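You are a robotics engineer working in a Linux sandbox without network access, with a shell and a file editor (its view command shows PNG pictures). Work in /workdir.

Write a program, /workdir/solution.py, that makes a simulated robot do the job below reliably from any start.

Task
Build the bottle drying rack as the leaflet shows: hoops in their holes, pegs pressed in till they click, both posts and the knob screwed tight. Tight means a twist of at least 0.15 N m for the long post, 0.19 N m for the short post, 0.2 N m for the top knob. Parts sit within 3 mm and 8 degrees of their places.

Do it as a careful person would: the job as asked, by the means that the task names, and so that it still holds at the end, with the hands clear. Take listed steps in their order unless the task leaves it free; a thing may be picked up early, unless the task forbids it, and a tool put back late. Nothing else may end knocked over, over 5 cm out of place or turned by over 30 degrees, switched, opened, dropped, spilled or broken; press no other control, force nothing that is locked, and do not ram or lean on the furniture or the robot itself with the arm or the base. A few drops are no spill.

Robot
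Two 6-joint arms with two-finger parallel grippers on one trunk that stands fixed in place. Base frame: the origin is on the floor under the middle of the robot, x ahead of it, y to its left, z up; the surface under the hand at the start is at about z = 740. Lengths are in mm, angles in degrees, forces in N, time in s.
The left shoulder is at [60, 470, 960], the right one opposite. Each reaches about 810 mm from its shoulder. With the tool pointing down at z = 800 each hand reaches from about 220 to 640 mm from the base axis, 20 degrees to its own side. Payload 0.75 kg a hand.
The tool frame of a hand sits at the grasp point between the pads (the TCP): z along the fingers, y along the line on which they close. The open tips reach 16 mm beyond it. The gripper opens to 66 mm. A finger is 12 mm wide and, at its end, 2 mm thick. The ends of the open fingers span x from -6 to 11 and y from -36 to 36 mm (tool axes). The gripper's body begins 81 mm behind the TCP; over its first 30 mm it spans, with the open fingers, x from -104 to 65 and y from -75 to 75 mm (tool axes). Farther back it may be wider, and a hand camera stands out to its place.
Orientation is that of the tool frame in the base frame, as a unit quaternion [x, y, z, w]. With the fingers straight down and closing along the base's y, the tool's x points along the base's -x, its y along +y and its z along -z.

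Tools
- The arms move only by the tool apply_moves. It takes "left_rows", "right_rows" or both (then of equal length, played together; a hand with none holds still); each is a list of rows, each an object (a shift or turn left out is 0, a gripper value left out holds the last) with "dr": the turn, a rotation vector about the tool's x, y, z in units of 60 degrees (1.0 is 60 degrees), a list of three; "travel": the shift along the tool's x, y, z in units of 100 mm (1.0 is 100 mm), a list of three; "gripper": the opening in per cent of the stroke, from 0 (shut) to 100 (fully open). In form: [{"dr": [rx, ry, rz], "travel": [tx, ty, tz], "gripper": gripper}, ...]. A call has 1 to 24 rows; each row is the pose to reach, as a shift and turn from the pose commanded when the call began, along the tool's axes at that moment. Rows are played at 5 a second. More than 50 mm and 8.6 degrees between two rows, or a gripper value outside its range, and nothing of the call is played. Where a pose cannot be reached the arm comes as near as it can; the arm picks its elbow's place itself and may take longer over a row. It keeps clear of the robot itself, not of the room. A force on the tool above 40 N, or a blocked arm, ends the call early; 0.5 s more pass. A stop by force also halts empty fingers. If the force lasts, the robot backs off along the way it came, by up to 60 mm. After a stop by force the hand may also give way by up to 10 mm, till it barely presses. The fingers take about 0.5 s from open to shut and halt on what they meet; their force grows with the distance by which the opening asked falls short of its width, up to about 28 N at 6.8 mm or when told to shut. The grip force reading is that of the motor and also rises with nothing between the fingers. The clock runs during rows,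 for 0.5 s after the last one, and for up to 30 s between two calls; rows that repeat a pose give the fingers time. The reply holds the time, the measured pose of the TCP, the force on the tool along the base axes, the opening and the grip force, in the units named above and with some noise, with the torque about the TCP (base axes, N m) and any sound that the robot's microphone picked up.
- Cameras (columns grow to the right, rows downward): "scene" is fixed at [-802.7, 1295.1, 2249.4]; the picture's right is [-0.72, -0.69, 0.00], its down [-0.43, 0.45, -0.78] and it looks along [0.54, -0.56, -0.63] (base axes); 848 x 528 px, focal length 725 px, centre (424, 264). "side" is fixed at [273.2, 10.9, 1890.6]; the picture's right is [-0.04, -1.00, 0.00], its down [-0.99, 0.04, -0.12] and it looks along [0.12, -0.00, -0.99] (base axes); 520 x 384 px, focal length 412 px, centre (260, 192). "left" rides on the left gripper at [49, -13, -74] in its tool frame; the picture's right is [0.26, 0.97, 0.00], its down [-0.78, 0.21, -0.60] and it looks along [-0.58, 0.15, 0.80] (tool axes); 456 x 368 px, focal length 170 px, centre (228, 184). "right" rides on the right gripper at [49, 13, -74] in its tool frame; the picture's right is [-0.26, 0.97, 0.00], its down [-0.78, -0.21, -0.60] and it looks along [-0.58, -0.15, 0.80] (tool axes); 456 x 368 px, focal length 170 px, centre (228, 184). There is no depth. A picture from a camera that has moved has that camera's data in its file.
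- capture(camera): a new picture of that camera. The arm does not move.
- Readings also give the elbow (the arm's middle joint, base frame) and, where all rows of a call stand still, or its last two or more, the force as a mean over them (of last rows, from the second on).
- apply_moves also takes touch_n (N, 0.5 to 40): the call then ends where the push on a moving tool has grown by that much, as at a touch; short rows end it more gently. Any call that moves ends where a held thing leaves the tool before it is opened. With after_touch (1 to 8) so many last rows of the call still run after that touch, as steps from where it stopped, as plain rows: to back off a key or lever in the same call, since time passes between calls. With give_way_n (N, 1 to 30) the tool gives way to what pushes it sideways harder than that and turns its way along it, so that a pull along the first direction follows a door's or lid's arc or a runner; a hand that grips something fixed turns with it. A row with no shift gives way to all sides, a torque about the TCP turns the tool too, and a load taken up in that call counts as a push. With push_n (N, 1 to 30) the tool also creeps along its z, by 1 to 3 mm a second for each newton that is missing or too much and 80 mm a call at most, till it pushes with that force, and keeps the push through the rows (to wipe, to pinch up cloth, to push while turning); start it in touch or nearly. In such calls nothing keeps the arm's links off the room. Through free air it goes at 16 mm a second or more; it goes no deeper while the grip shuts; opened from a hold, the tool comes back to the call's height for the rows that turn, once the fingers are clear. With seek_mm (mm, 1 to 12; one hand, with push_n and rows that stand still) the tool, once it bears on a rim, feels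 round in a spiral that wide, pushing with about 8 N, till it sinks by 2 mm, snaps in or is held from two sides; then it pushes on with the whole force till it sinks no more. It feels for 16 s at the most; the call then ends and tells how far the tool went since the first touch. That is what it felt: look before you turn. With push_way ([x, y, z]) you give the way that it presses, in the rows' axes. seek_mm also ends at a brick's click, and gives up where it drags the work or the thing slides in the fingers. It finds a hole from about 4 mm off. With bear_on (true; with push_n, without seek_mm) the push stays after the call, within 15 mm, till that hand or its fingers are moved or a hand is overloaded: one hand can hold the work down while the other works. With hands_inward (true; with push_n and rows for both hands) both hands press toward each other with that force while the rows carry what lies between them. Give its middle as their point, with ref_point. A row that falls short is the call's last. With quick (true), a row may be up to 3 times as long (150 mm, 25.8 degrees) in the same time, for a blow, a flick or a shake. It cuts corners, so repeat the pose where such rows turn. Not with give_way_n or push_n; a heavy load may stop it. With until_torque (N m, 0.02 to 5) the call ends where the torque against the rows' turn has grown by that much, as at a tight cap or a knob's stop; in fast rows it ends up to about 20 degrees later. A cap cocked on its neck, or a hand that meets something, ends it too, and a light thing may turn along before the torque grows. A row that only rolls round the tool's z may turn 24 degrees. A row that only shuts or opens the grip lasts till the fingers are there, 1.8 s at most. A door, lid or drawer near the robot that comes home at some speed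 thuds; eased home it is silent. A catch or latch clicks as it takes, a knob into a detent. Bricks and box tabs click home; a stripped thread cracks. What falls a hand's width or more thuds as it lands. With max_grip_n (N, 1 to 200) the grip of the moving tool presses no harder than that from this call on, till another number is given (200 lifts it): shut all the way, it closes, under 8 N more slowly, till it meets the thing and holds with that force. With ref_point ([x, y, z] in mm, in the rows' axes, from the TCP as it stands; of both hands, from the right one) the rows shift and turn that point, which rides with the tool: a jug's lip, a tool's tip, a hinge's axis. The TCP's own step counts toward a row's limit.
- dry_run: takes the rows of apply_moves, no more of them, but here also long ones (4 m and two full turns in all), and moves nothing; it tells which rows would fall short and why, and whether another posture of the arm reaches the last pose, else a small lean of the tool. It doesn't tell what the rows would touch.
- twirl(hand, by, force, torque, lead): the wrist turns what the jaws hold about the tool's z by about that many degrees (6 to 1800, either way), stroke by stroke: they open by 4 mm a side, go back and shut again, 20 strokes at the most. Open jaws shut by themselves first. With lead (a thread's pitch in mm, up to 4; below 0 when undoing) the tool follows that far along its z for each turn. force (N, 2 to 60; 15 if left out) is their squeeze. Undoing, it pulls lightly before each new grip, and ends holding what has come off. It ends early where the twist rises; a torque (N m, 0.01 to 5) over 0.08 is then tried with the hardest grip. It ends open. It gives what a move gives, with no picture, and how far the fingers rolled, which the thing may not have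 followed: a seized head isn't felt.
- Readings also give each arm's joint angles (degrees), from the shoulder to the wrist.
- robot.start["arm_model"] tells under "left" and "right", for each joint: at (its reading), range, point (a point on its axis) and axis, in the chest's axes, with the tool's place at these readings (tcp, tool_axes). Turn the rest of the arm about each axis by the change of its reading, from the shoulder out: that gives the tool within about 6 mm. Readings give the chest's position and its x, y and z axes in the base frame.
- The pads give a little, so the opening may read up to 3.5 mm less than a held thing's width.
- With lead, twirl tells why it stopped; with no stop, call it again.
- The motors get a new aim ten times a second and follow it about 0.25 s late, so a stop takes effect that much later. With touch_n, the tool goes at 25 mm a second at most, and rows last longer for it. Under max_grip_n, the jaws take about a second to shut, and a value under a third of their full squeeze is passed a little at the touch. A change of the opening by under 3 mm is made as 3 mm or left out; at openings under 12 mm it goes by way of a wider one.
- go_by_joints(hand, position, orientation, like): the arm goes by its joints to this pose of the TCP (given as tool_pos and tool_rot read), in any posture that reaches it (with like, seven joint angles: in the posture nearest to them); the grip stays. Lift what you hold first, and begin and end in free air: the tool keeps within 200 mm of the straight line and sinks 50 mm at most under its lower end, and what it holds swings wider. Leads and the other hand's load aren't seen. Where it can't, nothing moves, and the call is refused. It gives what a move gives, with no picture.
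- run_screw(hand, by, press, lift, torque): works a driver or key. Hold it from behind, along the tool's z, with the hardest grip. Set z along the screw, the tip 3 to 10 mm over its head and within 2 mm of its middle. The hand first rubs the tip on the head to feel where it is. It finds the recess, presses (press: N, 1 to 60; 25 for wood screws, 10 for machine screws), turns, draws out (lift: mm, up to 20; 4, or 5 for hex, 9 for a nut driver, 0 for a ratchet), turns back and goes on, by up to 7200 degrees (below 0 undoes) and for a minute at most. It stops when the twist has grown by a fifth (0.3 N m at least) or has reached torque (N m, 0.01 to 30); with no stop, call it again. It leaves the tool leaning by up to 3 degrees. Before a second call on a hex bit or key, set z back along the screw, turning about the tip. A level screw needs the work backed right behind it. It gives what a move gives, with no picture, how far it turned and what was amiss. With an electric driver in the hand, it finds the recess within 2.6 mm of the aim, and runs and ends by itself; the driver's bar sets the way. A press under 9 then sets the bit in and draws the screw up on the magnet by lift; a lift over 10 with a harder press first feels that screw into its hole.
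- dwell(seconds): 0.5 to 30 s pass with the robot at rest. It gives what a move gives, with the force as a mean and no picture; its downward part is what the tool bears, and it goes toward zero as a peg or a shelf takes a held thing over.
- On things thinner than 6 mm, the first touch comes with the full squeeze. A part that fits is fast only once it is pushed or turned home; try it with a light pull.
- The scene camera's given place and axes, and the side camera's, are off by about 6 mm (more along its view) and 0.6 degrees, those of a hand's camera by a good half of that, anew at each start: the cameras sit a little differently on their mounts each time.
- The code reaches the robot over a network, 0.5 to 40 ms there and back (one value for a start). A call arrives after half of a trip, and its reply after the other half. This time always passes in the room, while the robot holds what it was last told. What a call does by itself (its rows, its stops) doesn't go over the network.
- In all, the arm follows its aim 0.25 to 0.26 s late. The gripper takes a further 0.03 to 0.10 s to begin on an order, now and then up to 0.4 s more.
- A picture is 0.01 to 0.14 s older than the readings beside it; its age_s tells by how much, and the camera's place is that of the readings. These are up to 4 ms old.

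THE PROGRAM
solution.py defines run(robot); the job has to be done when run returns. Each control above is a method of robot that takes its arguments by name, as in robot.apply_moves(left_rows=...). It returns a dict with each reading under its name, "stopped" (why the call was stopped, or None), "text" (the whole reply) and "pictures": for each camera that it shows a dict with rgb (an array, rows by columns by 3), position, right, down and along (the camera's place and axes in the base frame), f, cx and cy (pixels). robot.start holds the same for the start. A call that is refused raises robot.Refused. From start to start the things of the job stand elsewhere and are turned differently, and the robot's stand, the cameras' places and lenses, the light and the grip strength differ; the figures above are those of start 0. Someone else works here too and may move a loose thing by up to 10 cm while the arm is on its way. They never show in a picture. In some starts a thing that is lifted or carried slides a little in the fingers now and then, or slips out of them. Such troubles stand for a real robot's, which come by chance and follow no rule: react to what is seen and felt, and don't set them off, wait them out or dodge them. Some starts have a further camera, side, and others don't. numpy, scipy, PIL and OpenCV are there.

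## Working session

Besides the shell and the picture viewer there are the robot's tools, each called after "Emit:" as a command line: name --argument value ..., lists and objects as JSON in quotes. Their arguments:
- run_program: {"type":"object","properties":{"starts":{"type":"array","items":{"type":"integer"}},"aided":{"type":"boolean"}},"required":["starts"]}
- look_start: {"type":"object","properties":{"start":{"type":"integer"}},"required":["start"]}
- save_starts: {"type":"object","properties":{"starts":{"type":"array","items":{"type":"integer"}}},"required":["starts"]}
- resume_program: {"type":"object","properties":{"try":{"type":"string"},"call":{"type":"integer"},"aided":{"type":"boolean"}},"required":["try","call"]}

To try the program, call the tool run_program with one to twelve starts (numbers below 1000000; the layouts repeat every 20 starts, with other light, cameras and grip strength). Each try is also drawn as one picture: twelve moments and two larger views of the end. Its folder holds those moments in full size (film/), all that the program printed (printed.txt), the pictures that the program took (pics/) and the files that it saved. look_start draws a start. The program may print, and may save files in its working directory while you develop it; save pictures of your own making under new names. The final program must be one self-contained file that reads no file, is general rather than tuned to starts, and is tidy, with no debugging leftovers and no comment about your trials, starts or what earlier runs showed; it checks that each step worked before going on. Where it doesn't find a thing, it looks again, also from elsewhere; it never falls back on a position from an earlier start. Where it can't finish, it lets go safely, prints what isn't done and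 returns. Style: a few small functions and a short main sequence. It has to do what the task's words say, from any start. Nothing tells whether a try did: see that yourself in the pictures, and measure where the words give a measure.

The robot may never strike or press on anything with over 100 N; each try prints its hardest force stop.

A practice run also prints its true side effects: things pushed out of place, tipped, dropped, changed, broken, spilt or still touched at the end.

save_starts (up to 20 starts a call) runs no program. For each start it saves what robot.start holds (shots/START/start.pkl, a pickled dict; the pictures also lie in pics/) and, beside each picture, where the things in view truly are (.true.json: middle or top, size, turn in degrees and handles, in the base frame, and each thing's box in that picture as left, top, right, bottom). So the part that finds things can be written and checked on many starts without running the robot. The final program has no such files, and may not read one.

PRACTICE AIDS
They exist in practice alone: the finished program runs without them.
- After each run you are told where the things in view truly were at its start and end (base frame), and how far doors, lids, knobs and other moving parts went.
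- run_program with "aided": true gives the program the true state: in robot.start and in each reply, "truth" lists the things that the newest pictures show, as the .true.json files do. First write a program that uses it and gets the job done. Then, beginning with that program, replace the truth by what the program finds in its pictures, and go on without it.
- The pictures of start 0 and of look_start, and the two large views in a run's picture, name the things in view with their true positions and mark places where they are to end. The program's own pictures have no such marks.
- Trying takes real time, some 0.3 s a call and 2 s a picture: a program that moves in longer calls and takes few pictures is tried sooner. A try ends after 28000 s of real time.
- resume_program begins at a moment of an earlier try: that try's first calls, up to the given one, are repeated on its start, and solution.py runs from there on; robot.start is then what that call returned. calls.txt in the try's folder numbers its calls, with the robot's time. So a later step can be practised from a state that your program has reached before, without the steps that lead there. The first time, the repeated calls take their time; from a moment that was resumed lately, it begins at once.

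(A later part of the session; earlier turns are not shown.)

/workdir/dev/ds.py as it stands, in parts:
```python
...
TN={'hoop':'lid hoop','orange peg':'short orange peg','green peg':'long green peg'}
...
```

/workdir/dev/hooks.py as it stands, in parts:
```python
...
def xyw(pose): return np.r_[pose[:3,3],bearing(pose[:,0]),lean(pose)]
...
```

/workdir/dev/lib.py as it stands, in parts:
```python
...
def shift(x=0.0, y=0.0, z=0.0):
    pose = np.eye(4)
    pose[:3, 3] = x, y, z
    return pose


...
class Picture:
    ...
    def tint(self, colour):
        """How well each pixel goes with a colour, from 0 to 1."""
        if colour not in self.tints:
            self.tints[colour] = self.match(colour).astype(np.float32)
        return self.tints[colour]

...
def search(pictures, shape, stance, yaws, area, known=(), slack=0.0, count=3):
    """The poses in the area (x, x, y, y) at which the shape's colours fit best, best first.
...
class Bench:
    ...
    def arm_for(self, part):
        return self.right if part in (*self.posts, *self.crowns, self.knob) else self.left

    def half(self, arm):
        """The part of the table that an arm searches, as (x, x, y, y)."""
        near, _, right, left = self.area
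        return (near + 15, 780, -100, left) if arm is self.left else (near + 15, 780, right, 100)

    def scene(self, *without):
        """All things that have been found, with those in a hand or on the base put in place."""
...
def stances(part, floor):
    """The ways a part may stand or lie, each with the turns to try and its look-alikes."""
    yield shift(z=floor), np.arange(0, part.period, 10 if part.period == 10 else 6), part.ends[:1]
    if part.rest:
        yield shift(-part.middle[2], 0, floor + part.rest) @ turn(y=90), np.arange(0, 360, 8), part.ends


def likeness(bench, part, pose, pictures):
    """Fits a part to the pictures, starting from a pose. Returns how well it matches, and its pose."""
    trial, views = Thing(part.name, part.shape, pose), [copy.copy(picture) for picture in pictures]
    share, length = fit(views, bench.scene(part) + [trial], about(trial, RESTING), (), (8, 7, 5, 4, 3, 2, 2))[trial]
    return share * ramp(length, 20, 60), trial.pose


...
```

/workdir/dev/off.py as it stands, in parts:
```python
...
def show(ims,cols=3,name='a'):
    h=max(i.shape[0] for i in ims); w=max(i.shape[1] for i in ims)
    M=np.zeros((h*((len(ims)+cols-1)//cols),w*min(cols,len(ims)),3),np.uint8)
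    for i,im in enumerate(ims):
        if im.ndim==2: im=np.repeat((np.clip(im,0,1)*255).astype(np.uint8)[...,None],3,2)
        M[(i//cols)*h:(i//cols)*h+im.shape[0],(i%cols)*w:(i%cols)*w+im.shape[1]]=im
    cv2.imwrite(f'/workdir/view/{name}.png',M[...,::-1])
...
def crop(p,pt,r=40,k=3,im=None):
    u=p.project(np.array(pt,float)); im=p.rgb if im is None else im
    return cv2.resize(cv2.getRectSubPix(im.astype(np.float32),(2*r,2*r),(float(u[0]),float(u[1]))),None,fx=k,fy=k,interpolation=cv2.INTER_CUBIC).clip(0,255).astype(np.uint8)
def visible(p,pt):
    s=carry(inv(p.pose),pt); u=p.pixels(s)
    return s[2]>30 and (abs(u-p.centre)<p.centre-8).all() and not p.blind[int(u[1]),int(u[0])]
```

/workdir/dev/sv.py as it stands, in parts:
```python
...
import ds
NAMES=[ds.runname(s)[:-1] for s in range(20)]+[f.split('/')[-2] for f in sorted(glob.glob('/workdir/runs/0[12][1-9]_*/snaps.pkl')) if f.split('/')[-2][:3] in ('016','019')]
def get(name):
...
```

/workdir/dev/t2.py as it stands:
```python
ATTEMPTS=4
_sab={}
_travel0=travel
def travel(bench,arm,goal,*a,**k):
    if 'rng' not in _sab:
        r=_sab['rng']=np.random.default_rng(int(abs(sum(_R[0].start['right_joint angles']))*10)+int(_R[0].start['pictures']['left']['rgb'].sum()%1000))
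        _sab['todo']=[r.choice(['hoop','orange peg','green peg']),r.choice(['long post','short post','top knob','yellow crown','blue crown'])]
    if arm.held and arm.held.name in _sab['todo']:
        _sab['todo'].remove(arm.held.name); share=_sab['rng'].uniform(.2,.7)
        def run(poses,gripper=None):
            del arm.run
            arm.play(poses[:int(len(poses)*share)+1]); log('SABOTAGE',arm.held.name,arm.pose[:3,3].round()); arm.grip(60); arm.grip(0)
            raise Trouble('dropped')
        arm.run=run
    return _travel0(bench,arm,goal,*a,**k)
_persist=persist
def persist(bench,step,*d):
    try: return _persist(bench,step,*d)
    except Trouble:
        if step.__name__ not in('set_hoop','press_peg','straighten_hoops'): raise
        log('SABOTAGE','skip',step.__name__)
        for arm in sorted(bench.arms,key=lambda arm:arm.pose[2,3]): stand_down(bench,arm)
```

Emit:
run_program --starts '[23,25,27,28,29,32,33,34,37,38]' --aided true

```text
start 23: the program ran to its end; ended at 1328 s after 798 calls; force stops 0; side effects: none; picture: runs/021_start23/film.png
truly, at the start (base frame, mm): rack base middle [498.0, -58.0, 755.0], turned 92.0 degrees; lid hoop middle [342.0, 339.0, 783.0], turned -84.0 degrees; lid hoop middle [350.0, 269.0, 783.0], turned -84.0 degrees; lid hoop middle [358.0, 200.0, 783.0], turned -84.0 degrees; yellow crown middle [392.0, -361.0, 761.0], turned -43.0 degrees; blue crown middle [405.0, -485.0, 761.0], turned -90.0 degrees; long green peg middle [506.0, 357.0, 817.0], turned -84.0 degrees; long green peg middle [514.0, 288.0, 817.0], turned -84.0 degrees; long green peg middle [522.0, 218.0, 817.0], turned -84.0 degrees; short orange peg middle [437.0, 349.0, 789.0], turned -84.0 degrees; short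 orange peg middle [445.0, 280.0, 789.0], turned -84.0 degrees; short orange peg middle [453.0, 210.0, 789.0], turned -84.0 degrees; long post middle [525.0, -345.0, 804.0], turned -90.0 degrees; short post middle [326.0, -581.0, 753.0], turned -30.0 degrees; top knob middle [593.0, -281.0, 756.0], turned 116.0 degrees; peg insert middle [420.0, 277.0, 749.0], turned -84.0 degrees
truly, at the end (base frame, mm): rack base middle [386.0, -53.0, 755.0], turned -99.0 degrees; lid hoop middle [317.0, -184.0, 795.0], turned 81.0 degrees; lid hoop middle [324.0, -144.0, 795.0], turned 81.0 degrees; lid hoop middle [330.0, -105.0, 795.0], turned 81.0 degrees; yellow crown middle [409.0, -163.0, 868.0], turned -10.0 degrees; blue crown middle [408.0, -163.0, 937.0], turned -11.0 degrees; long green peg middle [458.0, 82.0, 829.0], turned -142.0 degrees; long green peg middle [448.0, 18.0, 829.0], turned -125.0 degrees; long green peg middle [437.0, -46.0, 829.0], turned -136.0 degrees; short orange peg middle [364.0, 97.0, 801.0], turned -128.0 degrees; short orange peg middle [354.0, 33.0, 802.0], turned -112.0 degrees; short orange peg middle [344.0, -31.0, 801.0], turned -129.0 degrees; long post middle [408.0, -163.0, 817.0], turned 17.0 degrees; short post middle [408.0, -163.0, 906.0], turned 26.0 degrees; top knob middle [408.0, -163.0, 951.0], turned 166.0 degrees; tree insert middle [441.0, -420.0, 744.0], turned -90.0 degrees
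press_peg: dropped
set_crown: dropped

start 25: the program ran to its end; ended at 1471 s after 878 calls; force stops 3, the hardest at 46 N; side effects: none; picture: runs/021_start25/film.png
truly, at the start (base frame, mm): rack base middle [464.0, -21.0, 755.0], turned -179.0 degrees; lid hoop middle [368.0, 347.0, 783.0], turned -103.0 degrees; lid hoop middle [352.0, 279.0, 783.0], turned -103.0 degrees; lid hoop middle [336.0, 210.0, 783.0], turned -103.0 degrees; yellow crown middle [404.0, -351.0, 761.0], turned -16.0 degrees; blue crown middle [449.0, -476.0, 761.0], turned 140.0 degrees; long green peg middle [528.0, 310.0, 817.0], turned -103.0 degrees; long green peg middle [513.0, 242.0, 817.0], turned -103.0 degrees; long green peg middle [497.0, 173.0, 817.0], turned -103.0 degrees; short orange peg middle [460.0, 326.0, 789.0], turned -103.0 degrees; short orange peg middle [444.0, 257.0, 789.0], turned -103.0 degrees; short orange peg middle [429.0, 189.0, 789.0], turned -103.0 degrees; long post middle [525.0, -345.0, 804.0], turned -90.0 degrees; short post middle [455.0, -615.0, 753.0], turned 123.0 degrees; top knob middle [610.0, -242.0, 756.0], turned -56.0 degrees; peg insert middle [420.0, 263.0, 749.0], turned -103.0 degrees
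truly, at the end (base frame, mm): rack base middle [391.0, -60.0, 755.0], turned -104.0 degrees; lid hoop middle [312.0, -184.0, 795.0], turned -104.0 degrees; lid hoop middle [322.0, -146.0, 795.0], turned -104.0 degrees; lid hoop middle [331.0, -107.0, 795.0], turned -104.0 degrees; yellow crown middle [404.0, -171.0, 868.0], turned -15.0 degrees; blue crown middle [404.0, -171.0, 937.0], turned -106.0 degrees; long green peg middle [573.0, 278.0, 817.0], turned -102.0 degrees; long green peg middle [458.0, 6.0, 829.0], turned -120.0 degrees; long green peg middle [443.0, -57.0, 829.0], turned -83.0 degrees; short orange peg middle [381.0, 92.0, 802.0], turned -129.0 degrees; short orange peg middle [366.0, 29.0, 801.0], turned -133.0 degrees; short orange peg middle [350.0, -34.0, 801.0], turned -135.0 degrees; long post middle [404.0, -171.0, 817.0], turned 14.0 degrees; short post middle [404.0, -171.0, 906.0], turned 23.0 degrees; top knob middle [404.0, -171.0, 951.0], turned 88.0 degrees; tree insert middle [441.0, -420.0, 744.0], turned -90.0 degrees
press_peg: dropped
press_peg: the left arm stopped in row 6 (left hand): the force on the tool passed its limit at 46 N (the readings are from after the stop); the commanded pose is now the measured one
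press_peg: the green peg is not where it was seen
press_peg: the left arm stopped in row 4 (left hand): the force on the tool passed its limit at 43 N (the readings are from after the stop); the commanded pose is now the measured one
press_peg: the left arm stopped in row 2 (left hand): the force on the tool passed its limit at 44 N (the readings are from after the stop); the commanded pose is now the measured one
set_crown: there is no way to bring the yellow crown to its place
set_crown: dropped

start 27: the program ran to its end; ended at 1562 s after 894 calls; force stops 0; side effects: none; picture: runs/021_start27/film.png
truly, at the start (base frame, mm): rack base middle [494.0, -69.0, 755.0], turned -87.0 degrees; lid hoop middle [340.0, 354.0, 783.0], turned -83.0 degrees; lid hoop middle [348.0, 284.0, 783.0], turned -83.0 degrees; lid hoop middle [356.0, 215.0, 783.0], turned -83.0 degrees; yellow crown middle [385.0, -375.0, 761.0], turned -90.0 degrees; blue crown middle [405.0, -485.0, 761.0], turned -90.0 degrees; long green peg middle [503.0, 374.0, 817.0], turned -83.0 degrees; long green peg middle [512.0, 304.0, 817.0], turned -83.0 degrees; long green peg middle [520.0, 235.0, 817.0], turned -83.0 degrees; short orange peg middle [434.0, 365.0, 789.0], turned -83.0 degrees; short orange peg middle [442.0, 296.0, 789.0], turned -83.0 degrees; short orange peg middle [451.0, 226.0, 789.0], turned -83.0 degrees; long post middle [525.0, -345.0, 804.0], turned -90.0 degrees; short post middle [317.0, -163.0, 753.0], turned -160.0 degrees; top knob middle [336.0, -565.0, 756.0], turned 84.0 degrees; peg insert middle [417.0, 293.0, 749.0], turned -83.0 degrees
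truly, at the end (base frame, mm): rack base middle [363.0, -61.0, 755.0], turned -88.0 degrees; lid hoop middle [317.0, -123.0, 795.0], turned -88.0 degrees; lid hoop middle [319.0, -163.0, 795.0], turned -88.0 degrees; lid hoop middle [321.0, -202.0, 795.0], turned -88.0 degrees; yellow crown middle [406.0, -165.0, 868.0], turned -89.0 degrees; blue crown middle [406.0, -165.0, 937.0], turned -89.0 degrees; long green peg middle [408.0, 85.0, 829.0], turned -133.0 degrees; long green peg middle [410.0, 20.0, 829.0], turned -134.0 degrees; long green peg middle [412.0, -45.0, 829.0], turned -131.0 degrees; short orange peg middle [315.0, 17.0, 801.0], turned -118.0 degrees; short orange peg middle [317.0, -48.0, 801.0], turned -121.0 degrees; short orange peg middle [370.0, 133.0, 748.0], turned -81.0 degrees; long post middle [406.0, -165.0, 817.0], turned 8.0 degrees; short post middle [406.0, -165.0, 906.0], turned 59.0 degrees; top knob middle [406.0, -165.0, 951.0], turned 23.0 degrees; tree insert middle [440.0, -420.0, 744.0], turned -90.0 degrees
count_parts: no long post is to be seen
press_peg: dropped
press_peg: the orange peg is not where it was seen
press_peg: the orange peg is not where it was seen
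press_peg: the orange peg is not where it was seen
press_peg: the left arm stopped in row 3 (left hand): the held thing left the tool; the commanded pose is now the measured one
screw_on: no top knob is to be seen
screw_on: dropped

start 28: the program ran to its end; ended at 1476 s after 883 calls; force stops 0; side effects: none; picture: runs/021_start28/film.png
truly, at the start (base frame, mm): rack base middle [508.0, -130.0, 755.0], turned -89.0 degrees; lid hoop middle [401.0, 290.0, 783.0], turned -95.0 degrees; lid hoop middle [395.0, 220.0, 783.0], turned -95.0 degrees; lid hoop middle [388.0, 150.0, 783.0], turned -95.0 degrees; yellow crown middle [435.0, -425.0, 761.0], turned -90.0 degrees; blue crown middle [455.0, -535.0, 761.0], turned -90.0 degrees; long green peg middle [566.0, 275.0, 817.0], turned -95.0 degrees; long green peg middle [559.0, 205.0, 817.0], turned -95.0 degrees; long green peg middle [553.0, 135.0, 817.0], turned -95.0 degrees; short orange peg middle [496.0, 281.0, 789.0], turned -95.0 degrees; short orange peg middle [489.0, 211.0, 789.0], turned -95.0 degrees; short orange peg middle [483.0, 142.0, 789.0], turned -95.0 degrees; long post middle [575.0, -395.0, 804.0], turned -90.0 degrees; short post middle [711.0, -376.0, 753.0], turned 24.0 degrees; top knob middle [366.0, -256.0, 756.0], turned -148.0 degrees; peg insert middle [465.0, 214.0, 749.0], turned -95.0 degrees
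truly, at the end (base frame, mm): rack base middle [365.0, -86.0, 755.0], turned -84.0 degrees; lid hoop middle [334.0, -230.0, 795.0], turned -84.0 degrees; lid hoop middle [329.0, -191.0, 795.0], turned -84.0 degrees; lid hoop middle [325.0, -151.0, 795.0], turned -84.0 degrees; yellow crown middle [416.0, -187.0, 868.0], turned -85.0 degrees; blue crown middle [417.0, -187.0, 937.0], turned -84.0 degrees; long green peg middle [400.0, 63.0, 829.0], turned -125.0 degrees; long green peg middle [407.0, -2.0, 829.0], turned -131.0 degrees; long green peg middle [413.0, -66.0, 829.0], turned -126.0 degrees; short orange peg middle [312.0, -12.0, 802.0], turned -135.0 degrees; short orange peg middle [319.0, -76.0, 802.0], turned -150.0 degrees; short orange peg middle [352.0, -130.0, 765.0], turned -129.0 degrees; long post middle [416.0, -187.0, 817.0], turned 74.0 degrees; short post middle [416.0, -187.0, 906.0], turned 1.0 degrees; top knob middle [416.0, -187.0, 951.0], turned 13.0 degrees; tree insert middle [491.0, -470.0, 744.0], turned -90.0 degrees
press_peg: dropped
press_peg: there is no way to bring the orange peg to its place
press_peg: there is no way to bring the orange peg to its place
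press_peg: there is no way to bring the orange peg to its place
press_peg: there is no way to bring the orange peg to its place
screw_on: dropped

start 29: the program ran to its end; ended at 658 s after 346 calls; force stops 0; side effects: dr hoop2 is still touched; picture: runs/021_start29/film.png
truly, at the start (base frame, mm): rack base middle [434.0, -87.0, 755.0], turned -94.0 degrees; lid hoop middle [377.0, 351.0, 783.0], turned -94.0 degrees; lid hoop middle [372.0, 281.0, 783.0], turned -94.0 degrees; lid hoop middle [367.0, 211.0, 783.0], turned -94.0 degrees; yellow crown middle [384.0, -366.0, 761.0], turned -89.0 degrees; blue crown middle [403.0, -474.0, 761.0], turned -88.0 degrees; long green peg middle [541.0, 339.0, 817.0], turned -94.0 degrees; long green peg middle [536.0, 269.0, 817.0], turned -94.0 degrees; long green peg middle [531.0, 200.0, 817.0], turned -94.0 degrees; short orange peg middle [472.0, 344.0, 789.0], turned -94.0 degrees; short orange peg middle [467.0, 274.0, 789.0], turned -94.0 degrees; short orange peg middle [462.0, 205.0, 789.0], turned -94.0 degrees; long post middle [523.0, -334.0, 804.0], turned -89.0 degrees; short post middle [461.0, -490.0, 758.0], turned 126.0 degrees; top knob middle [471.0, -611.0, 756.0], turned 138.0 degrees; peg insert middle [442.0, 276.0, 749.0], turned -94.0 degrees
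truly, at the end (base frame, mm): rack base middle [441.0, -36.0, 755.0], turned -137.0 degrees; lid hoop middle [336.0, -70.0, 795.0], turned -137.0 degrees; lid hoop middle [307.0, -98.0, 795.0], turned 43.0 degrees; lid hoop middle [214.0, 52.0, 768.0], turned -117.0 degrees; yellow crown middle [384.0, -366.0, 761.0], turned -89.0 degrees; blue crown middle [403.0, -474.0, 761.0], turned -88.0 degrees; long green peg middle [541.0, 339.0, 817.0], turned -94.0 degrees; long green peg middle [536.0, 270.0, 817.0], turned -94.0 degrees; long green peg middle [531.0, 200.0, 817.0], turned -94.0 degrees; short orange peg middle [471.0, 344.0, 789.0], turned -94.0 degrees; short orange peg middle [466.0, 275.0, 789.0], turned -94.0 degrees; short orange peg middle [461.0, 205.0, 789.0], turned -94.0 degrees; long post middle [523.0, -334.0, 804.0], turned -89.0 degrees; short post middle [461.0, -490.0, 758.0], turned 126.0 degrees; top knob middle [471.0, -611.0, 756.0], turned 138.0 degrees; peg insert middle [441.0, 276.0, 749.0], turned -94.0 degrees
count_parts: no short post is to be seen
count_parts: no short post is to be seen
set_hoop: dropped
set_hoop: no hoop is to be seen
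set_hoop: no hoop is to be seen
set_hoop: no hoop is to be seen
set_hoop: no hoop is to be seen
CRASH

start 32: the program ran to its end; ended at 1385 s after 795 calls; force stops 0; side effects: none; picture: runs/021_start32/film.png
truly, at the start (base frame, mm): rack base middle [450.0, -40.0, 755.0], turned -86.0 degrees; lid hoop middle [315.0, 402.0, 783.0], turned -95.0 degrees; lid hoop middle [309.0, 332.0, 783.0], turned -95.0 degrees; lid hoop middle [302.0, 262.0, 783.0], turned -95.0 degrees; yellow crown middle [335.0, -325.0, 761.0], turned -90.0 degrees; blue crown middle [355.0, -435.0, 761.0], turned -90.0 degrees; long green peg middle [479.0, 387.0, 817.0], turned -95.0 degrees; long green peg middle [473.0, 317.0, 817.0], turned -95.0 degrees; long green peg middle [466.0, 247.0, 817.0], turned -95.0 degrees; short orange peg middle [410.0, 393.0, 789.0], turned -95.0 degrees; short orange peg middle [403.0, 323.0, 789.0], turned -95.0 degrees; short orange peg middle [397.0, 254.0, 789.0], turned -95.0 degrees; long post middle [475.0, -295.0, 804.0], turned -90.0 degrees; short post middle [292.0, -27.0, 753.0], turned -145.0 degrees; top knob middle [351.0, -525.0, 756.0], turned 53.0 degrees; peg insert middle [378.0, 326.0, 749.0], turned -95.0 degrees
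truly, at the end (base frame, mm): rack base middle [328.0, 7.0, 755.0], turned -115.0 degrees; lid hoop middle [261.0, -27.0, 795.0], turned -115.0 degrees; lid hoop middle [244.0, -64.0, 795.0], turned -115.0 degrees; lid hoop middle [227.0, -100.0, 795.0], turned -115.0 degrees; yellow crown middle [320.0, -105.0, 868.0], turned -25.0 degrees; blue crown middle [321.0, -105.0, 937.0], turned -25.0 degrees; long green peg middle [434.0, 118.0, 829.0], turned -118.0 degrees; long green peg middle [407.0, 59.0, 829.0], turned -111.0 degrees; long green peg middle [380.0, 0.0, 829.0], turned -104.0 degrees; short orange peg middle [321.0, 99.0, 802.0], turned -127.0 degrees; short orange peg middle [294.0, 40.0, 801.0], turned -113.0 degrees; short orange peg middle [508.0, 512.0, 748.0], turned -80.0 degrees; long post middle [321.0, -105.0, 817.0], turned 27.0 degrees; short post middle [321.0, -105.0, 906.0], turned 41.0 degrees; top knob middle [321.0, -105.0, 951.0], turned -124.0 degrees; tree insert middle [390.0, -370.0, 744.0], turned -90.0 degrees
count_parts: no long post is to be seen
press_peg: dropped
press_peg: there is no way to bring the orange peg to its place
press_peg: the orange peg is not where it was seen
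press_peg: the orange peg is not where it was seen
press_peg: the orange peg is not where it was seen
screw_on: dropped

start 33: the program ran to its end; ended at 555 s after 305 calls; force stops 0; side effects: none; picture: runs/021_start33/film.png
truly, at the start (base frame, mm): rack base middle [390.0, -33.0, 755.0], turned -78.0 degrees; lid hoop middle [323.0, 378.0, 783.0], turned -89.0 degrees; lid hoop middle [324.0, 308.0, 783.0], turned -89.0 degrees; lid hoop middle [326.0, 238.0, 783.0], turned -89.0 degrees; yellow crown middle [390.0, -313.0, 761.0], turned 28.0 degrees; blue crown middle [355.0, -435.0, 761.0], turned -90.0 degrees; long green peg middle [488.0, 382.0, 817.0], turned -89.0 degrees; long green peg middle [489.0, 312.0, 817.0], turned -89.0 degrees; long green peg middle [491.0, 242.0, 817.0], turned -89.0 degrees; short orange peg middle [418.0, 380.0, 789.0], turned -89.0 degrees; short orange peg middle [419.0, 310.0, 789.0], turned -89.0 degrees; short orange peg middle [421.0, 240.0, 789.0], turned -89.0 degrees; long post middle [475.0, -295.0, 804.0], turned -90.0 degrees; short post middle [353.0, -567.0, 753.0], turned -6.0 degrees; top knob middle [475.0, -445.0, 761.0], turned -90.0 degrees; peg insert middle [394.0, 310.0, 749.0], turned -89.0 degrees
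truly, at the end (base frame, mm): rack base middle [349.0, -13.0, 755.0], turned -119.0 degrees; lid hoop middle [260.0, -79.0, 795.0], turned -119.0 degrees; lid hoop middle [240.0, -113.0, 795.0], turned 61.0 degrees; lid hoop middle [239.0, 203.0, 745.0], turned -91.0 degrees; yellow crown middle [390.0, -313.0, 761.0], turned 28.0 degrees; blue crown middle [355.0, -435.0, 761.0], turned -90.0 degrees; long green peg middle [488.0, 382.0, 817.0], turned -89.0 degrees; long green peg middle [490.0, 312.0, 817.0], turned -89.0 degrees; long green peg middle [491.0, 242.0, 817.0], turned -89.0 degrees; short orange peg middle [418.0, 380.0, 789.0], turned -89.0 degrees; short orange peg middle [420.0, 310.0, 789.0], turned -89.0 degrees; short orange peg middle [422.0, 240.0, 789.0], turned -88.0 degrees; long post middle [475.0, -295.0, 804.0], turned -90.0 degrees; short post middle [353.0, -567.0, 753.0], turned -6.0 degrees; top knob middle [475.0, -445.0, 761.0], turned -90.0 degrees; peg insert middle [395.0, 310.0, 749.0], turned -89.0 degrees
set_hoop: dropped
set_hoop: there is no way to bring the hoop to its place
set_hoop: the hoop is not where it was seen
set_hoop: the hoop is not where it was seen
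set_hoop: the hoop is not where it was seen
CRASH

start 34: the program ran to its end; ended at 1897 s after 1060 calls; force stops 1, the hardest at 40 N; side effects: none; picture: runs/021_start34/film.png
truly, at the start (base frame, mm): rack base middle [506.0, 23.0, 755.0], turned -94.0 degrees; lid hoop middle [404.0, 458.0, 783.0], turned -91.0 degrees; lid hoop middle [402.0, 388.0, 783.0], turned -91.0 degrees; lid hoop middle [400.0, 318.0, 783.0], turned -91.0 degrees; yellow crown middle [464.0, -257.0, 761.0], turned 176.0 degrees; blue crown middle [491.0, -377.0, 761.0], turned -164.0 degrees; long green peg middle [569.0, 454.0, 817.0], turned -91.0 degrees; long green peg middle [567.0, 384.0, 817.0], turned -91.0 degrees; long green peg middle [565.0, 314.0, 817.0], turned -91.0 degrees; short orange peg middle [499.0, 456.0, 789.0], turned -91.0 degrees; short orange peg middle [497.0, 386.0, 789.0], turned -91.0 degrees; short orange peg middle [495.0, 316.0, 789.0], turned -91.0 degrees; long post middle [575.0, -245.0, 804.0], turned -90.0 degrees; short post middle [709.0, -183.0, 753.0], turned 27.0 degrees; top knob middle [534.0, -494.0, 756.0], turned -102.0 degrees; peg insert middle [472.0, 387.0, 749.0], turned -91.0 degrees
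truly, at the end (base frame, mm): rack base middle [417.0, 0.0, 755.0], turned -101.0 degrees; lid hoop middle [359.0, -49.0, 795.0], turned -101.0 degrees; lid hoop middle [352.0, -88.0, 795.0], turned -101.0 degrees; lid hoop middle [343.0, -128.0, 795.0], turned -101.0 degrees; yellow crown middle [436.0, -110.0, 868.0], turned 167.0 degrees; blue crown middle [436.0, -110.0, 937.0], turned -101.0 degrees; long green peg middle [482.0, 69.0, 829.0], turned -137.0 degrees; long green peg middle [469.0, 5.0, 829.0], turned -133.0 degrees; long green peg middle [495.0, 133.0, 829.0], turned -115.0 degrees; short orange peg middle [389.0, 88.0, 802.0], turned -173.0 degrees; short orange peg middle [369.0, 41.0, 765.0], turned 145.0 degrees; short orange peg middle [376.0, 24.0, 802.0], turned -133.0 degrees; long post middle [436.0, -110.0, 817.0], turned -162.0 degrees; short post middle [436.0, -110.0, 906.0], turned 45.0 degrees; top knob middle [436.0, -110.0, 951.0], turned 130.0 degrees; peg insert middle [469.0, 388.0, 749.0], turned -92.0 degrees
press_peg: the left arm stopped in row 4 (left hand): the held thing left the tool; the commanded pose is now the measured one
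press_peg: the left arm stopped in row 3 (left hand): the held thing left the tool; the commanded pose is now the measured one
press_peg: no orange peg is to be seen
press_peg: the orange peg is not where it was seen
press_peg: the orange peg is not where it was seen
press_peg: the orange peg is not where it was seen
press_peg: dropped
press_peg: the left arm stopped in row 3 (left hand): the force on the tool passed its limit at 40 N (the readings are from after the stop); the commanded pose is now the measured one
press_peg: the green peg does not click
press_peg: the green peg is not where it was seen
set_crown: the yellow crown is not where it was seen
screw_on: dropped

start 37: the program ran to its end; ended at 1393 s after 815 calls; force stops 0; side effects: none; picture: runs/021_start37/film.png
truly, at the start (base frame, mm): rack base middle [450.0, -71.0, 755.0], turned -81.0 degrees; lid hoop middle [302.0, 338.0, 783.0], turned -89.0 degrees; lid hoop middle [303.0, 268.0, 783.0], turned -89.0 degrees; lid hoop middle [304.0, 198.0, 783.0], turned -89.0 degrees; yellow crown middle [385.0, -381.0, 761.0], turned -13.0 degrees; blue crown middle [347.0, -484.0, 761.0], turned -91.0 degrees; long green peg middle [467.0, 341.0, 817.0], turned -89.0 degrees; long green peg middle [468.0, 271.0, 817.0], turned -89.0 degrees; long green peg middle [469.0, 201.0, 817.0], turned -89.0 degrees; short orange peg middle [397.0, 340.0, 789.0], turned -89.0 degrees; short orange peg middle [398.0, 270.0, 789.0], turned -89.0 degrees; short orange peg middle [399.0, 200.0, 789.0], turned -89.0 degrees; long post middle [470.0, -347.0, 804.0], turned -91.0 degrees; short post middle [346.0, -342.0, 758.0], turned -176.0 degrees; top knob middle [466.0, -497.0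, 761.0], turned -91.0 degrees; peg insert middle [373.0, 269.0, 749.0], turned -89.0 degrees
truly, at the end (base frame, mm): rack base middle [361.0, -43.0, 755.0], turned -135.0 degrees; lid hoop middle [286.0, -53.0, 795.0], turned -135.0 degrees; lid hoop middle [258.0, -82.0, 795.0], turned -134.0 degrees; lid hoop middle [230.0, -110.0, 795.0], turned -134.0 degrees; yellow crown middle [316.0, -146.0, 868.0], turned 45.0 degrees; blue crown middle [316.0, -146.0, 937.0], turned -46.0 degrees; long green peg middle [453.0, -21.0, 829.0], turned -123.0 degrees; long green peg middle [408.0, -68.0, 829.0], turned -165.0 degrees; long green peg middle [545.0, -117.0, 748.0], turned 131.0 degrees; short orange peg middle [431.0, 92.0, 802.0], turned -123.0 degrees; short orange peg middle [386.0, 45.0, 801.0], turned -128.0 degrees; short orange peg middle [340.0, -1.0, 801.0], turned -106.0 degrees; long post middle [316.0, -146.0, 817.0], turned 9.0 degrees; short post middle [316.0, -146.0, 906.0], turned 144.0 degrees; top knob middle [316.0, -146.0, 951.0], turned 109.0 degrees; tree insert middle [388.0, -421.0, 744.0], turned -92.0 degrees
press_peg: dropped
press_peg: there is no way to bring the green peg to its place
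press_peg: there is no way to bring the green peg to its place
press_peg: there is no way to bring the green peg to its place
press_peg: there is no way to bring the green peg to its place
screw_on: the short post lies the other way round
screw_on: dropped

start 38: the program ran to its end; ended at 254 s after 131 calls; force stops 0; side effects: none; picture: runs/021_start38/film.png
truly, at the start (base frame, mm): rack base middle [436.0, 30.0, 755.0], turned -87.0 degrees; lid hoop middle [323.0, 428.0, 783.0], turned -88.0 degrees; lid hoop middle [326.0, 358.0, 783.0], turned -88.0 degrees; lid hoop middle [329.0, 288.0, 783.0], turned -88.0 degrees; yellow crown middle [392.0, -279.0, 761.0], turned -90.0 degrees; blue crown middle [351.0, -369.0, 761.0], turned -91.0 degrees; long green peg middle [488.0, 434.0, 817.0], turned -88.0 degrees; long green peg middle [491.0, 364.0, 817.0], turned -88.0 degrees; long green peg middle [493.0, 294.0, 817.0], turned -88.0 degrees; short orange peg middle [418.0, 431.0, 789.0], turned -88.0 degrees; short orange peg middle [421.0, 361.0, 789.0], turned -88.0 degrees; short orange peg middle [423.0, 291.0, 789.0], turned -88.0 degrees; long post middle [473.0, -230.0, 804.0], turned -91.0 degrees; short post middle [406.0, -465.0, 753.0], turned -163.0 degrees; top knob middle [340.0, -486.0, 756.0], turned -23.0 degrees; peg insert middle [396.0, 360.0, 749.0], turned -88.0 degrees
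truly, at the end (base frame, mm): rack base middle [436.0, 30.0, 755.0], turned -87.0 degrees; lid hoop middle [323.0, 428.0, 783.0], turned -88.0 degrees; lid hoop middle [326.0, 358.0, 783.0], turned -88.0 degrees; lid hoop middle [329.0, 288.0, 783.0], turned -88.0 degrees; yellow crown middle [392.0, -279.0, 761.0], turned -90.0 degrees; blue crown middle [351.0, -369.0, 761.0], turned -91.0 degrees; long green peg middle [488.0, 434.0, 817.0], turned -88.0 degrees; long green peg middle [491.0, 364.0, 817.0], turned -88.0 degrees; long green peg middle [493.0, 294.0, 817.0], turned -88.0 degrees; short orange peg middle [418.0, 431.0, 789.0], turned -88.0 degrees; short orange peg middle [421.0, 361.0, 789.0], turned -88.0 degrees; short orange peg middle [423.0, 291.0, 789.0], turned -88.0 degrees; long post middle [473.0, -230.0, 804.0], turned -91.0 degrees; short post middle [406.0, -465.0, 753.0], turned -163.0 degrees; top knob middle [340.0, -486.0, 756.0], turned -23.0 degrees; peg insert middle [396.0, 360.0, 749.0], turned -88.0 degrees
count_parts: no hoop is to be seen
count_parts: no hoop is to be seen
count_parts: no hoop is to be seen
count_parts: no hoop is to be seen
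Not done: count_parts failed 4 times. Not in place: [hoop, hoop, hoop, orange peg, orange peg, orange peg, green peg, green peg, green peg, yellow crown, blue crown, top knob, long post, short post]
```

```bash
cd /workdir; rm -rf /tmp/src_021; cp -r src /tmp/src_021; grep -h -A14 Traceback runs/021_start29/log.txt | tail -4; tail -4 runs/021_start33/log.txt; for s in 27 29 32 38; do echo == $s; grep -E "hunt" runs/021_start$s/log.txt | head -4 | cut -c1-200 | sed 's/array//g'; done; grep -h "is_fast" runs/021*/log.txt | awk '{print $5}' | sort | uniq -c;  python3 dev/st.py 021 | grep -o "([0-9]:[^)]*)" | tr '\n' ' '
```

```text
    try: return _persist(bench,step,*d)
                ~~~~~~~~^^^^^^^^^^^^^^^
  File "solution.py", line 1722, in persist
    return step(bench, *details)
    place = bench.base.pose @ seat
            ~~~~~~~~~~~~~~~~^~~~~~
ValueError: matmul: Input operand 1 does not have enough dimensions (has 0, gufunc core with signature (n?,k),(k,m?)->(n?,m?) requires 1)

== 27
  47    84    hunt -> ('long post', '0.45', ([ 393., -142.,  753.,   39.,   90.]), [([525.0, -345.0, 804.0], -90.0, 0)]) cpu9
  47    84    hunt -> ('short post', '0.87', ([ 356., -155.,  753., -155.,   90.]), [([317.0, -163.0, 753.0], -160.0, 90)]) 
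  47    84    hunt -> ('long post', '0.33', ([ 449., -692.,  753.,  157.,   90.]), [([525.0, -345.0, 804.0], -90.0, 0)]) cpu8
 291   528    hunt -> ('orange peg', '0.89', ([ 419.,  163.,  748., -175.,   90.]), [([433.0, 366.0, 789.0], -83.0, 0), ([441.0, 297.0, 789.0], -83.0, 0), ([368.0, 168.0, 748.0], 91.0, 92)]) 
== 29
  47    84    hunt -> ('short post', '0.49', ([ 439., -519.,  758., -129.,   90.]), [([461.0, -490.0, 758.0], 126.0, 90)]) cpu9
  47    84    hunt -> ('short post', '0.49', ([ 439., -519.,  758., -129.,   90.]), [([461.0, -490.0, 758.0], 126.0, 90)]) cpu8
  75   154    hunt -> ('short post', '0.49', ([ 439., -518.,  757.,   55.,   90.]), [([461.0, -490.0, 758.0], 126.0, 90)]) cpu5
  75   154    hunt -> ('short post', '0.49', ([ 439., -518.,  757.,   55.,   90.]), [([461.0, -490.0, 758.0], 126.0, 90)]) cpu5
== 32
  47    84    hunt -> ('long post', '0.44', ([ 194., -469.,  753., -144.,   90.]), [([475.0, -295.0, 804.0], -90.0, 0)]) cpu9
  47    84    hunt -> ('short post', '0.79', ([ 326.,   -3.,  752., -163.,   90.]), [([292.0, -27.0, 753.0], -145.0, 90)]) 
  47    84    hunt -> ('long post', '0.44', ([ 194., -469.,  753., -144.,   90.]), [([475.0, -295.0, 804.0], -90.0, 0)]) cpu9
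 221   410    hunt -> ('orange peg', '0.91', ([337.,  93., 766., -45.,  90.]), [([409.0, 394.0, 789.0], -96.0, 0), ([402.0, 324.0, 789.0], -96.0, 0), ([368.0, 61.0, 765.0], -136.0, 92)]) 
== 38
  47    83    hunt -> ('hoop', '0.57', ([331., 287., 746.,  92.,   0.]), [([323.0, 428.0, 783.0], -88.0, 0), ([326.0, 358.0, 783.0], -88.0, 0), ([329.0, 288.0, 783.0], -88.0, 0)]) 
  47    83    hunt -> ('hoop', '0.57', ([331., 287., 746.,  92.,   0.]), [([323.0, 428.0, 783.0], -88.0, 0), ([326.0, 358.0, 783.0], -88.0, 0), ([329.0, 288.0, 783.0], -88.0, 0)]) 
  47    83    hunt -> ('hoop', '0.57', ([331., 287., 746.,  92.,   0.]), [([323.0, 428.0, 783.0], -88.0, 0), ([326.0, 358.0, 783.0], -88.0, 0), ([329.0, 288.0, 783.0], -88.0, 0)]) 
  47    83    hunt -> ('yellow crown', '0.65', ([ 395., -279.,  746.,    1.,    0.]), [([392.0, -279.0, 761.0], -90.0, 0)]) 
     21 True
(3:0.36 ) (3:0.33 y0) (6:0.40 y-1b-2) (3:0.38 ) (3:0.32 y-1) (6:0.43 y-1b-2) (3:0.36 ) (3:0.31 y0) (6:0.35 y-1b-1) (3:0.42 ) (3:0.34 y0) (6:0.40 y-1b0) (3:0.32 ) (3:0.33 y-1) (6:0.32 y0b0) (4:0.41 ) (3:0.29 y-1) (6:0.35 y-2b-1) (3:0.32 ) (3:0.30 y0) (6:0.35 y0b-1) 
```

```bash
cd /workdir/dev && sed -i "s/in ('016','019')/in ('016','019','021')/" sv.py && cat > v11.py <<'E'
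from sv import *
ims=[]
for name,pn in (('021_start27','long post'),('021_start32','long post'),('021_start29','short post'),('021_start38','hoop')):
    B,P,T=get(name); part=[p for p in B.parts if p.name==pn][0]; arm=B.arm_for(part); own=[p for p in P if p.arm is arm]
    cs=[t for t in T if t[0]==ds.TN.get(pn,pn)]; print(name,[(t[1],t[2]) for t in cs],'cast %.2f'%arm.cast,B.area,xyw(B.mat.pose),xyw(B.insert.pose))
    st,yaws,ends=list(stances(part,743))[pn=='short post']
    for s,pose in search(own,part.shape,st,yaws,B.half(arm),B.scene(part),count=6 if 'long' in pn else 3): print('  %.2f'%s,xyw(pose),['%.2f'%likeness(B,part,shift(z=2)@pose@e,own)[0] for e in ends])
    c=cs[0][1]
    for p in [p for p in own if visible(p,c)][-4:]:
        ims+=[crop(p,c,45,2),crop(p,c,45,2,np.repeat(p.tint(part.shape[0][1])[...,None]*255,3,2))]
    ims+=[np.zeros((5,5))]*(-len(ims)%8)
show(ims,8)
E
python3 v11.py
```

```text
021_start27 [(array([ 522.1, -353.7,  804. ]), -90.0)] cast 0.11 (np.float64(236.0), np.float64(796.0), np.float64(-692.0), np.float64(504.0)) [ 437.8 -426.2  739.9  179.     0.2] [426.5 285.1 739.6  96.    0. ]
  0.72 [251. -35. 743.   0.   0.] ['0.23']
  0.69 [ 251. -299.  743.    0.    0.] ['0.07']
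  0.64 [257. -11. 743.   0.   0.] ['0.21']
  0.64 [ 251. -266.  743.    0.    0.] ['0.10']
  0.62 [251. -65. 743.   0.   0.] ['0.15']
  0.62 [ 344. -155.  743.    0.    0.] ['0.29']
021_start32 [(array([ 482.5, -291.4,  804. ]), -90.0)] cast 0.08 (np.float64(188.0), np.float64(796.0), np.float64(-632.0), np.float64(572.0)) [ 397.7 -367.4  739.9    0.7    0.1] [375.4 328.1 740.7  85.7   0. ]
  0.68 [ 212. -122.  743.    0.    0.] ['0.02']
  0.67 [ 209. -338.  743.    0.    0.] ['0.14']
  0.65 [314. -26. 743.   0.   0.] ['0.19']
  0.61 [ 203. -365.  743.    0.    0.] ['0.13']
  0.61 [ 407. -632.  743.    0.    0.] ['0.11']
  0.60 [ 473. -296.  743.    0.    0.] ['0.65']
021_start29 [(array([ 466.3, -486.5,  758. ]), 126.0)] cast -0.00 (np.float64(240.0), np.float64(796.0), np.float64(-688.0), np.float64(516.0)) [ 440.  -408.   740.6    1.1    0.1] [436.5 279.7 740.2  86.5   0.1]
  0.94 [ 488.4 -467.8  756.  -128.    90. ] ['0.49', '0.39']
  0.85 [ 437.4 -529.1  756.    40.    90. ] ['0.64', '0.39']
  0.70 [ 467.4 -490.1  756.    40.    90. ] ['0.21', '0.35']
021_start38 [(array([326.8, 428.2, 783. ]), -88.0), (array([329.7, 358.2, 783. ]), -88.0), (array([332.5, 288.2, 783. ]), -88.0)] cast 0.20 (np.float64(328.0), np.float64(796.0), np.float64(-584.0), np.float64(616.0)) [ 390.8 -304.8  739.9   -0.5    0.1] [398.2 359.  740.4  92.3   0.1]
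  0.47 [343. 287. 743.  90.   0.] ['0.81']
  0.43 [355. 338. 743.   6.   0.] ['0.32']
  0.42 [355. 311. 743.   0.   0.] ['0.32']
```

View /workdir/view/a.png

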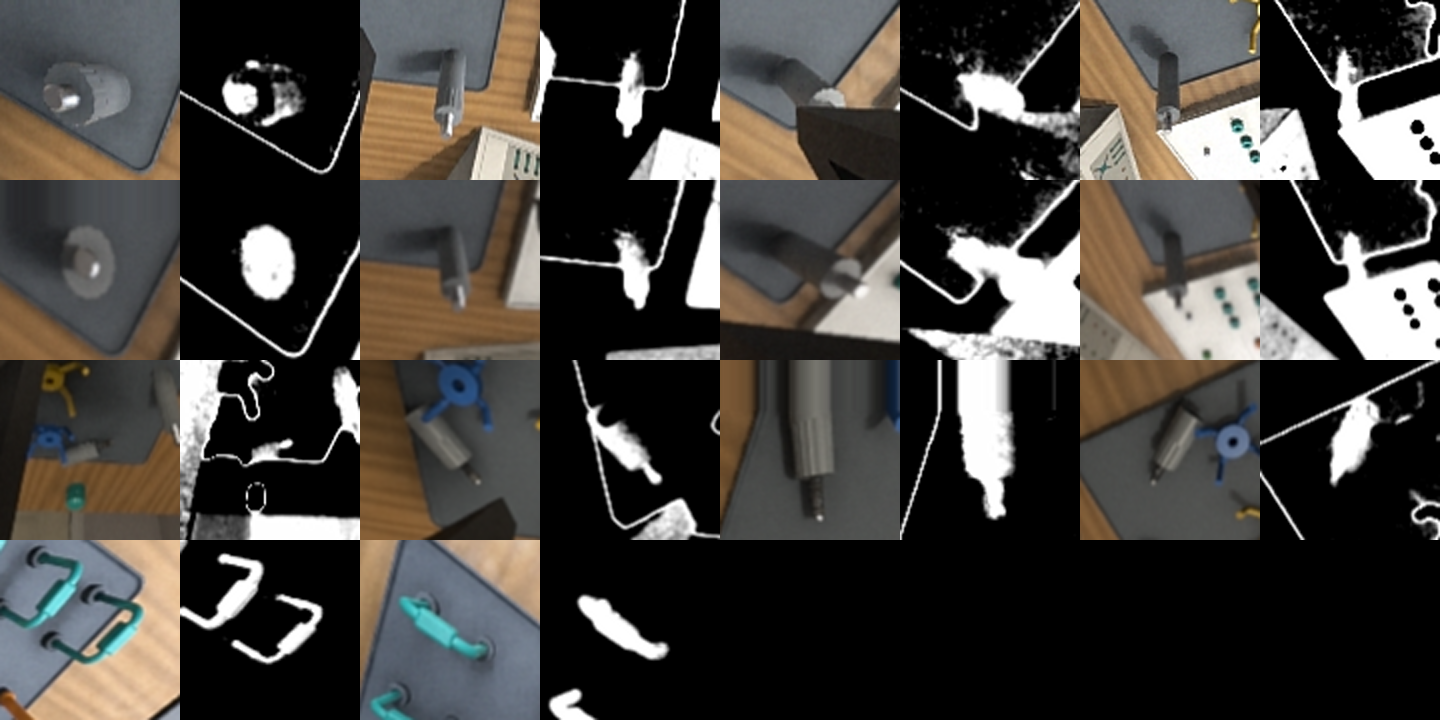

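```bash
cd /workdir && f(){ echo == $1; awk -v a=$2 -v b=$3 '$1>=a && $1<=b' runs/021_start$1/log.txt | grep -E "pick|glance [gho]|TROUBLE|push ->|put_down \[|check_grip|SABO|press ->|!!" | sed 's/array//g; s/np.float64//g; s/  */ /g; s/foot \[[^]]*\]//' | cut -c1-135 | head -$4; }; f 27 255 420 24; f 32 221 380 14; f 33 170 300 14; f 25 330 470 24
```

```text
== 27
 256 468 pick -> F [ 1.7 -0.6 -2. ] T -0.03 open 10.9 
 257 470 SABOTAGE orange peg [423. 91. 874.]
 259 473 TROUBLE in travel dropped
 291 528 pick ('orange peg', ([450.1, 289.9, 746.1, -26.3, 0.2]), 'tilt 8')
 293 538 glance orange peg 1.00/59 d[-1.2 1.6 0.4 1.1]
 295 540 glance orange peg 1.00/126 d[-0.1 0. 0.5 2.1]
 298 545 pick -> F [ 0.3 -0.2 -2.4] T 0.00 open 10.9 
 300 549 check_grip -> ('orange peg 1.00/39 d[ 0.2 -0.8 -0.4 0.4]', 'truth', ([320.0, -48.0, 836.0], -117.0, 1)) 
 302 551 check_grip -> ('orange peg 1.00/37 d[ 0.2 -0.2 -0.3 0. ]', 'truth', ([324.0, -47.0, 821.0], -117.0, 0)) 
 305 555 push -> F [ 1. -1.7 4.2] T 0.05 open 10.9 
 306 556 press -> 4 F [-1.5 3.4 4. ] T -0.05 open 10.9 
 307 557 press -> 7 F [ 1. -1.5 7.9] T -0.04 open 10.9 
 308 558 press -> 10 F [-1.5 3.3 11.3] T -0.05 open 10.9 
 309 560 !! ['heard: snap'] None
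 309 560 press -> 13 F [-0.9 2.6 10.9] T 0.06 open 10.9 
 312 564 pick ('orange peg', ([443.2, 359.7, 745.3, -19. , 0.1]), 'tilt 0')
 314 569 glance orange peg 1.00/49 d[-1.9 2.1 0.6 1.6]
 316 571 glance orange peg 1.00/106 d[-0.1 0.1 0.2 3.3]
 319 576 pick -> F [-0.9 -0.6 -3. ] T 0.00 open 11.1 
 321 580 check_grip -> ('orange peg 1.00/29 d[-0.3 -0.6 -0.8 0.5]', 'truth', ([316.0, 22.0, 835.0], -116.0, 1)) 
 323 582 check_grip -> ('orange peg 0.93/28 d[-0.2 -0. -0.2 0.2]', 'truth', ([318.0, 22.0, 818.0], -115.0, 0)) 
 328 588 push -> F [-1.3 0. 3.1] T -0.04 open 10.9 
 329 590 press -> 4 F [-2.1 3.7 2.8] T -0.03 open 11.1 
 330 591 press -> 7 F [ 3.3 -4.3 2.9] T 0.00 open 10.9 
== 32
 221 410 pick ('orange peg', ([398.5, 327.3, 747.2, -16.2, 0. ]), 'tilt 0')
 223 420 glance orange peg 1.00/47 d[ 0.4 -0.5 1.3 2.4]
 225 422 glance orange peg 1.00/102 d[-0.3 -0.1 0.9 4. ]
 228 427 pick -> F [ 0.4 0.6 -2.8] T 0.03 open 11.1 
 230 431 check_grip -> ('orange peg 1.00/27 d[ 0.1 -0.1 -0.6 0. ]', 'truth', ([289.0, 51.0, 830.0], -109.0, 0)) 
 232 433 check_grip -> ('orange peg 1.00/25 d[-0. -0.1 -0.2 0.1]', 'truth', ([292.0, 51.0, 819.0], -108.0, 0)) 
 234 435 push -> F [-0.2 -0.4 4.1] T 0.01 open 11.1 
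 235 436 press -> 4 F [-0.8 1.5 3.9] T 0.04 open 11.1 
 236 438 press -> 7 F [0.2 0. 5.6] T 0.04 open 11.1 
 237 439 press -> 10 F [ 2.5 -3.4 13.2] T -0.02 open 11.1 
 238 440 !! ['heard: snap'] None
 238 440 press -> 13 F [ 1.6 -1.9 15.6] T 0.11 open 11.1 
 241 444 pick ('orange peg', ([404.1, 397.1, 747.6, -16.6, 0.1]), 'tilt 0')
 243 449 glance orange peg 1.00/48 d[-0.2 -0.2 1.3 3.7]
== 33
 197 365 pick ('hoop', ([240.5, 238. , 744.6, -98.6, 89.9]), 'tilt 80')
 199 376 glance hoop 0.91/181 d[0.7 0.2 1.3 0.4]
 201 378 glance hoop 0.94/370 d[ 0. -0.2 -0.2 0.3]
 207 383 push -> F [ 0.1 -0.5 1.1] T -0.02 open 66.0 
 208 385 TROUBLE in pick the hoop is not where it was seen
 241 440 pick ('hoop', ([240.6, 238.1, 745. , -74.8, 89.5]), 'tilt 80')
 243 451 glance hoop 0.92/176 d[1.3 0.2 0.8 0.2]
 245 453 glance hoop 0.94/373 d[-0.1 0.1 -0.3 0.3]
 251 458 push -> F [-0.1 0.4 2.1] T 0.05 open 66.0 
 252 459 TROUBLE in pick the hoop is not where it was seen
 285 516 pick ('hoop', ([241.8, 238.6, 745.1, -76.4, 89. ]), 'tilt 80')
 287 526 glance hoop 0.94/174 d[ 0.9 -0.4 0.5 0.3]
 289 528 glance hoop 0.95/373 d[-0.1 0. -0.3 0.3]
 295 534 push -> F [-0.1 -0.8 1.6] T 0.01 open 66.0 
== 25
 356 583 pick ('green peg', ([494.3, 124.6, 755.2, 13.4, 90.1]), 'tilt 48')
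 359 596 glance green peg 0.90/48 d[ 1.4 3.2 -0.3 1. ]
 361 598 glance green peg 0.87/97 d[ 0.5 -0. -0.1 0.1]
 364 602 push -> F [-2.3 3.3 6.9] T -0.01 open 27.6 
 365 604 TROUBLE in pick the green peg is not where it was seen
 398 661 pick ('green peg', ([499.5, 121.2, 754.2, 14.7, 90.2]), 'tilt 55')
 401 672 glance green peg 0.99/118 d[-0.2 -2.1 0.7 0.6]
 403 674 glance green peg 0.99/253 d[-0.3 0.3 1.1 0. ]
 408 682 !! [] stopped in row 4 (left hand): the force on the tool passed its limit at 43 N (the readings are from after the stop); the
 408 682 TROUBLE in move the left arm stopped in row 4 (left hand): the force on the tool passed its limit at 43 N (the readings are fr
 408 682 SABOTAGE skip press_peg
 413 694 pick ('green peg', ([499. , 119.4, 756.1, 14.2, 90.2]), 'tilt 55')
 416 702 glance green peg 0.99/112 d[15. -4.4 -0.1 0.1]
 418 703 glance green peg 1.00/246 d[-0.1 -0.3 0.1 0.2]
 423 711 !! [] stopped in row 2 (left hand): the force on the tool passed its limit at 44 N (the readings are from after the stop); the
 423 711 TROUBLE in move the left arm stopped in row 2 (left hand): the force on the tool passed its limit at 44 N (the readings are fr
 456 769 pick ('green peg', ([531.9, 110.1, 755.4, 12.8, 90.4]), 'tilt 48')
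 459 782 glance green peg 0.95/78 d[-0.9 0.7 0.7 0.2]
 461 784 glance green peg 0.95/159 d[-0.1 0.2 0.6 0.2]
 465 789 push -> F [-0.8 -1.7 4.6] T 0.09 open 28.0 
 467 792 pick -> F [ 3.3 -1.3 -3. ] T -0.01 open 10.8 
 470 802 check_grip -> ('green peg 1.00/53 d[ 0.2 -1.7 0.7 0.3]', 'truth', ([445.0, -47.0, 861.0], -81.0, 2)) 
```

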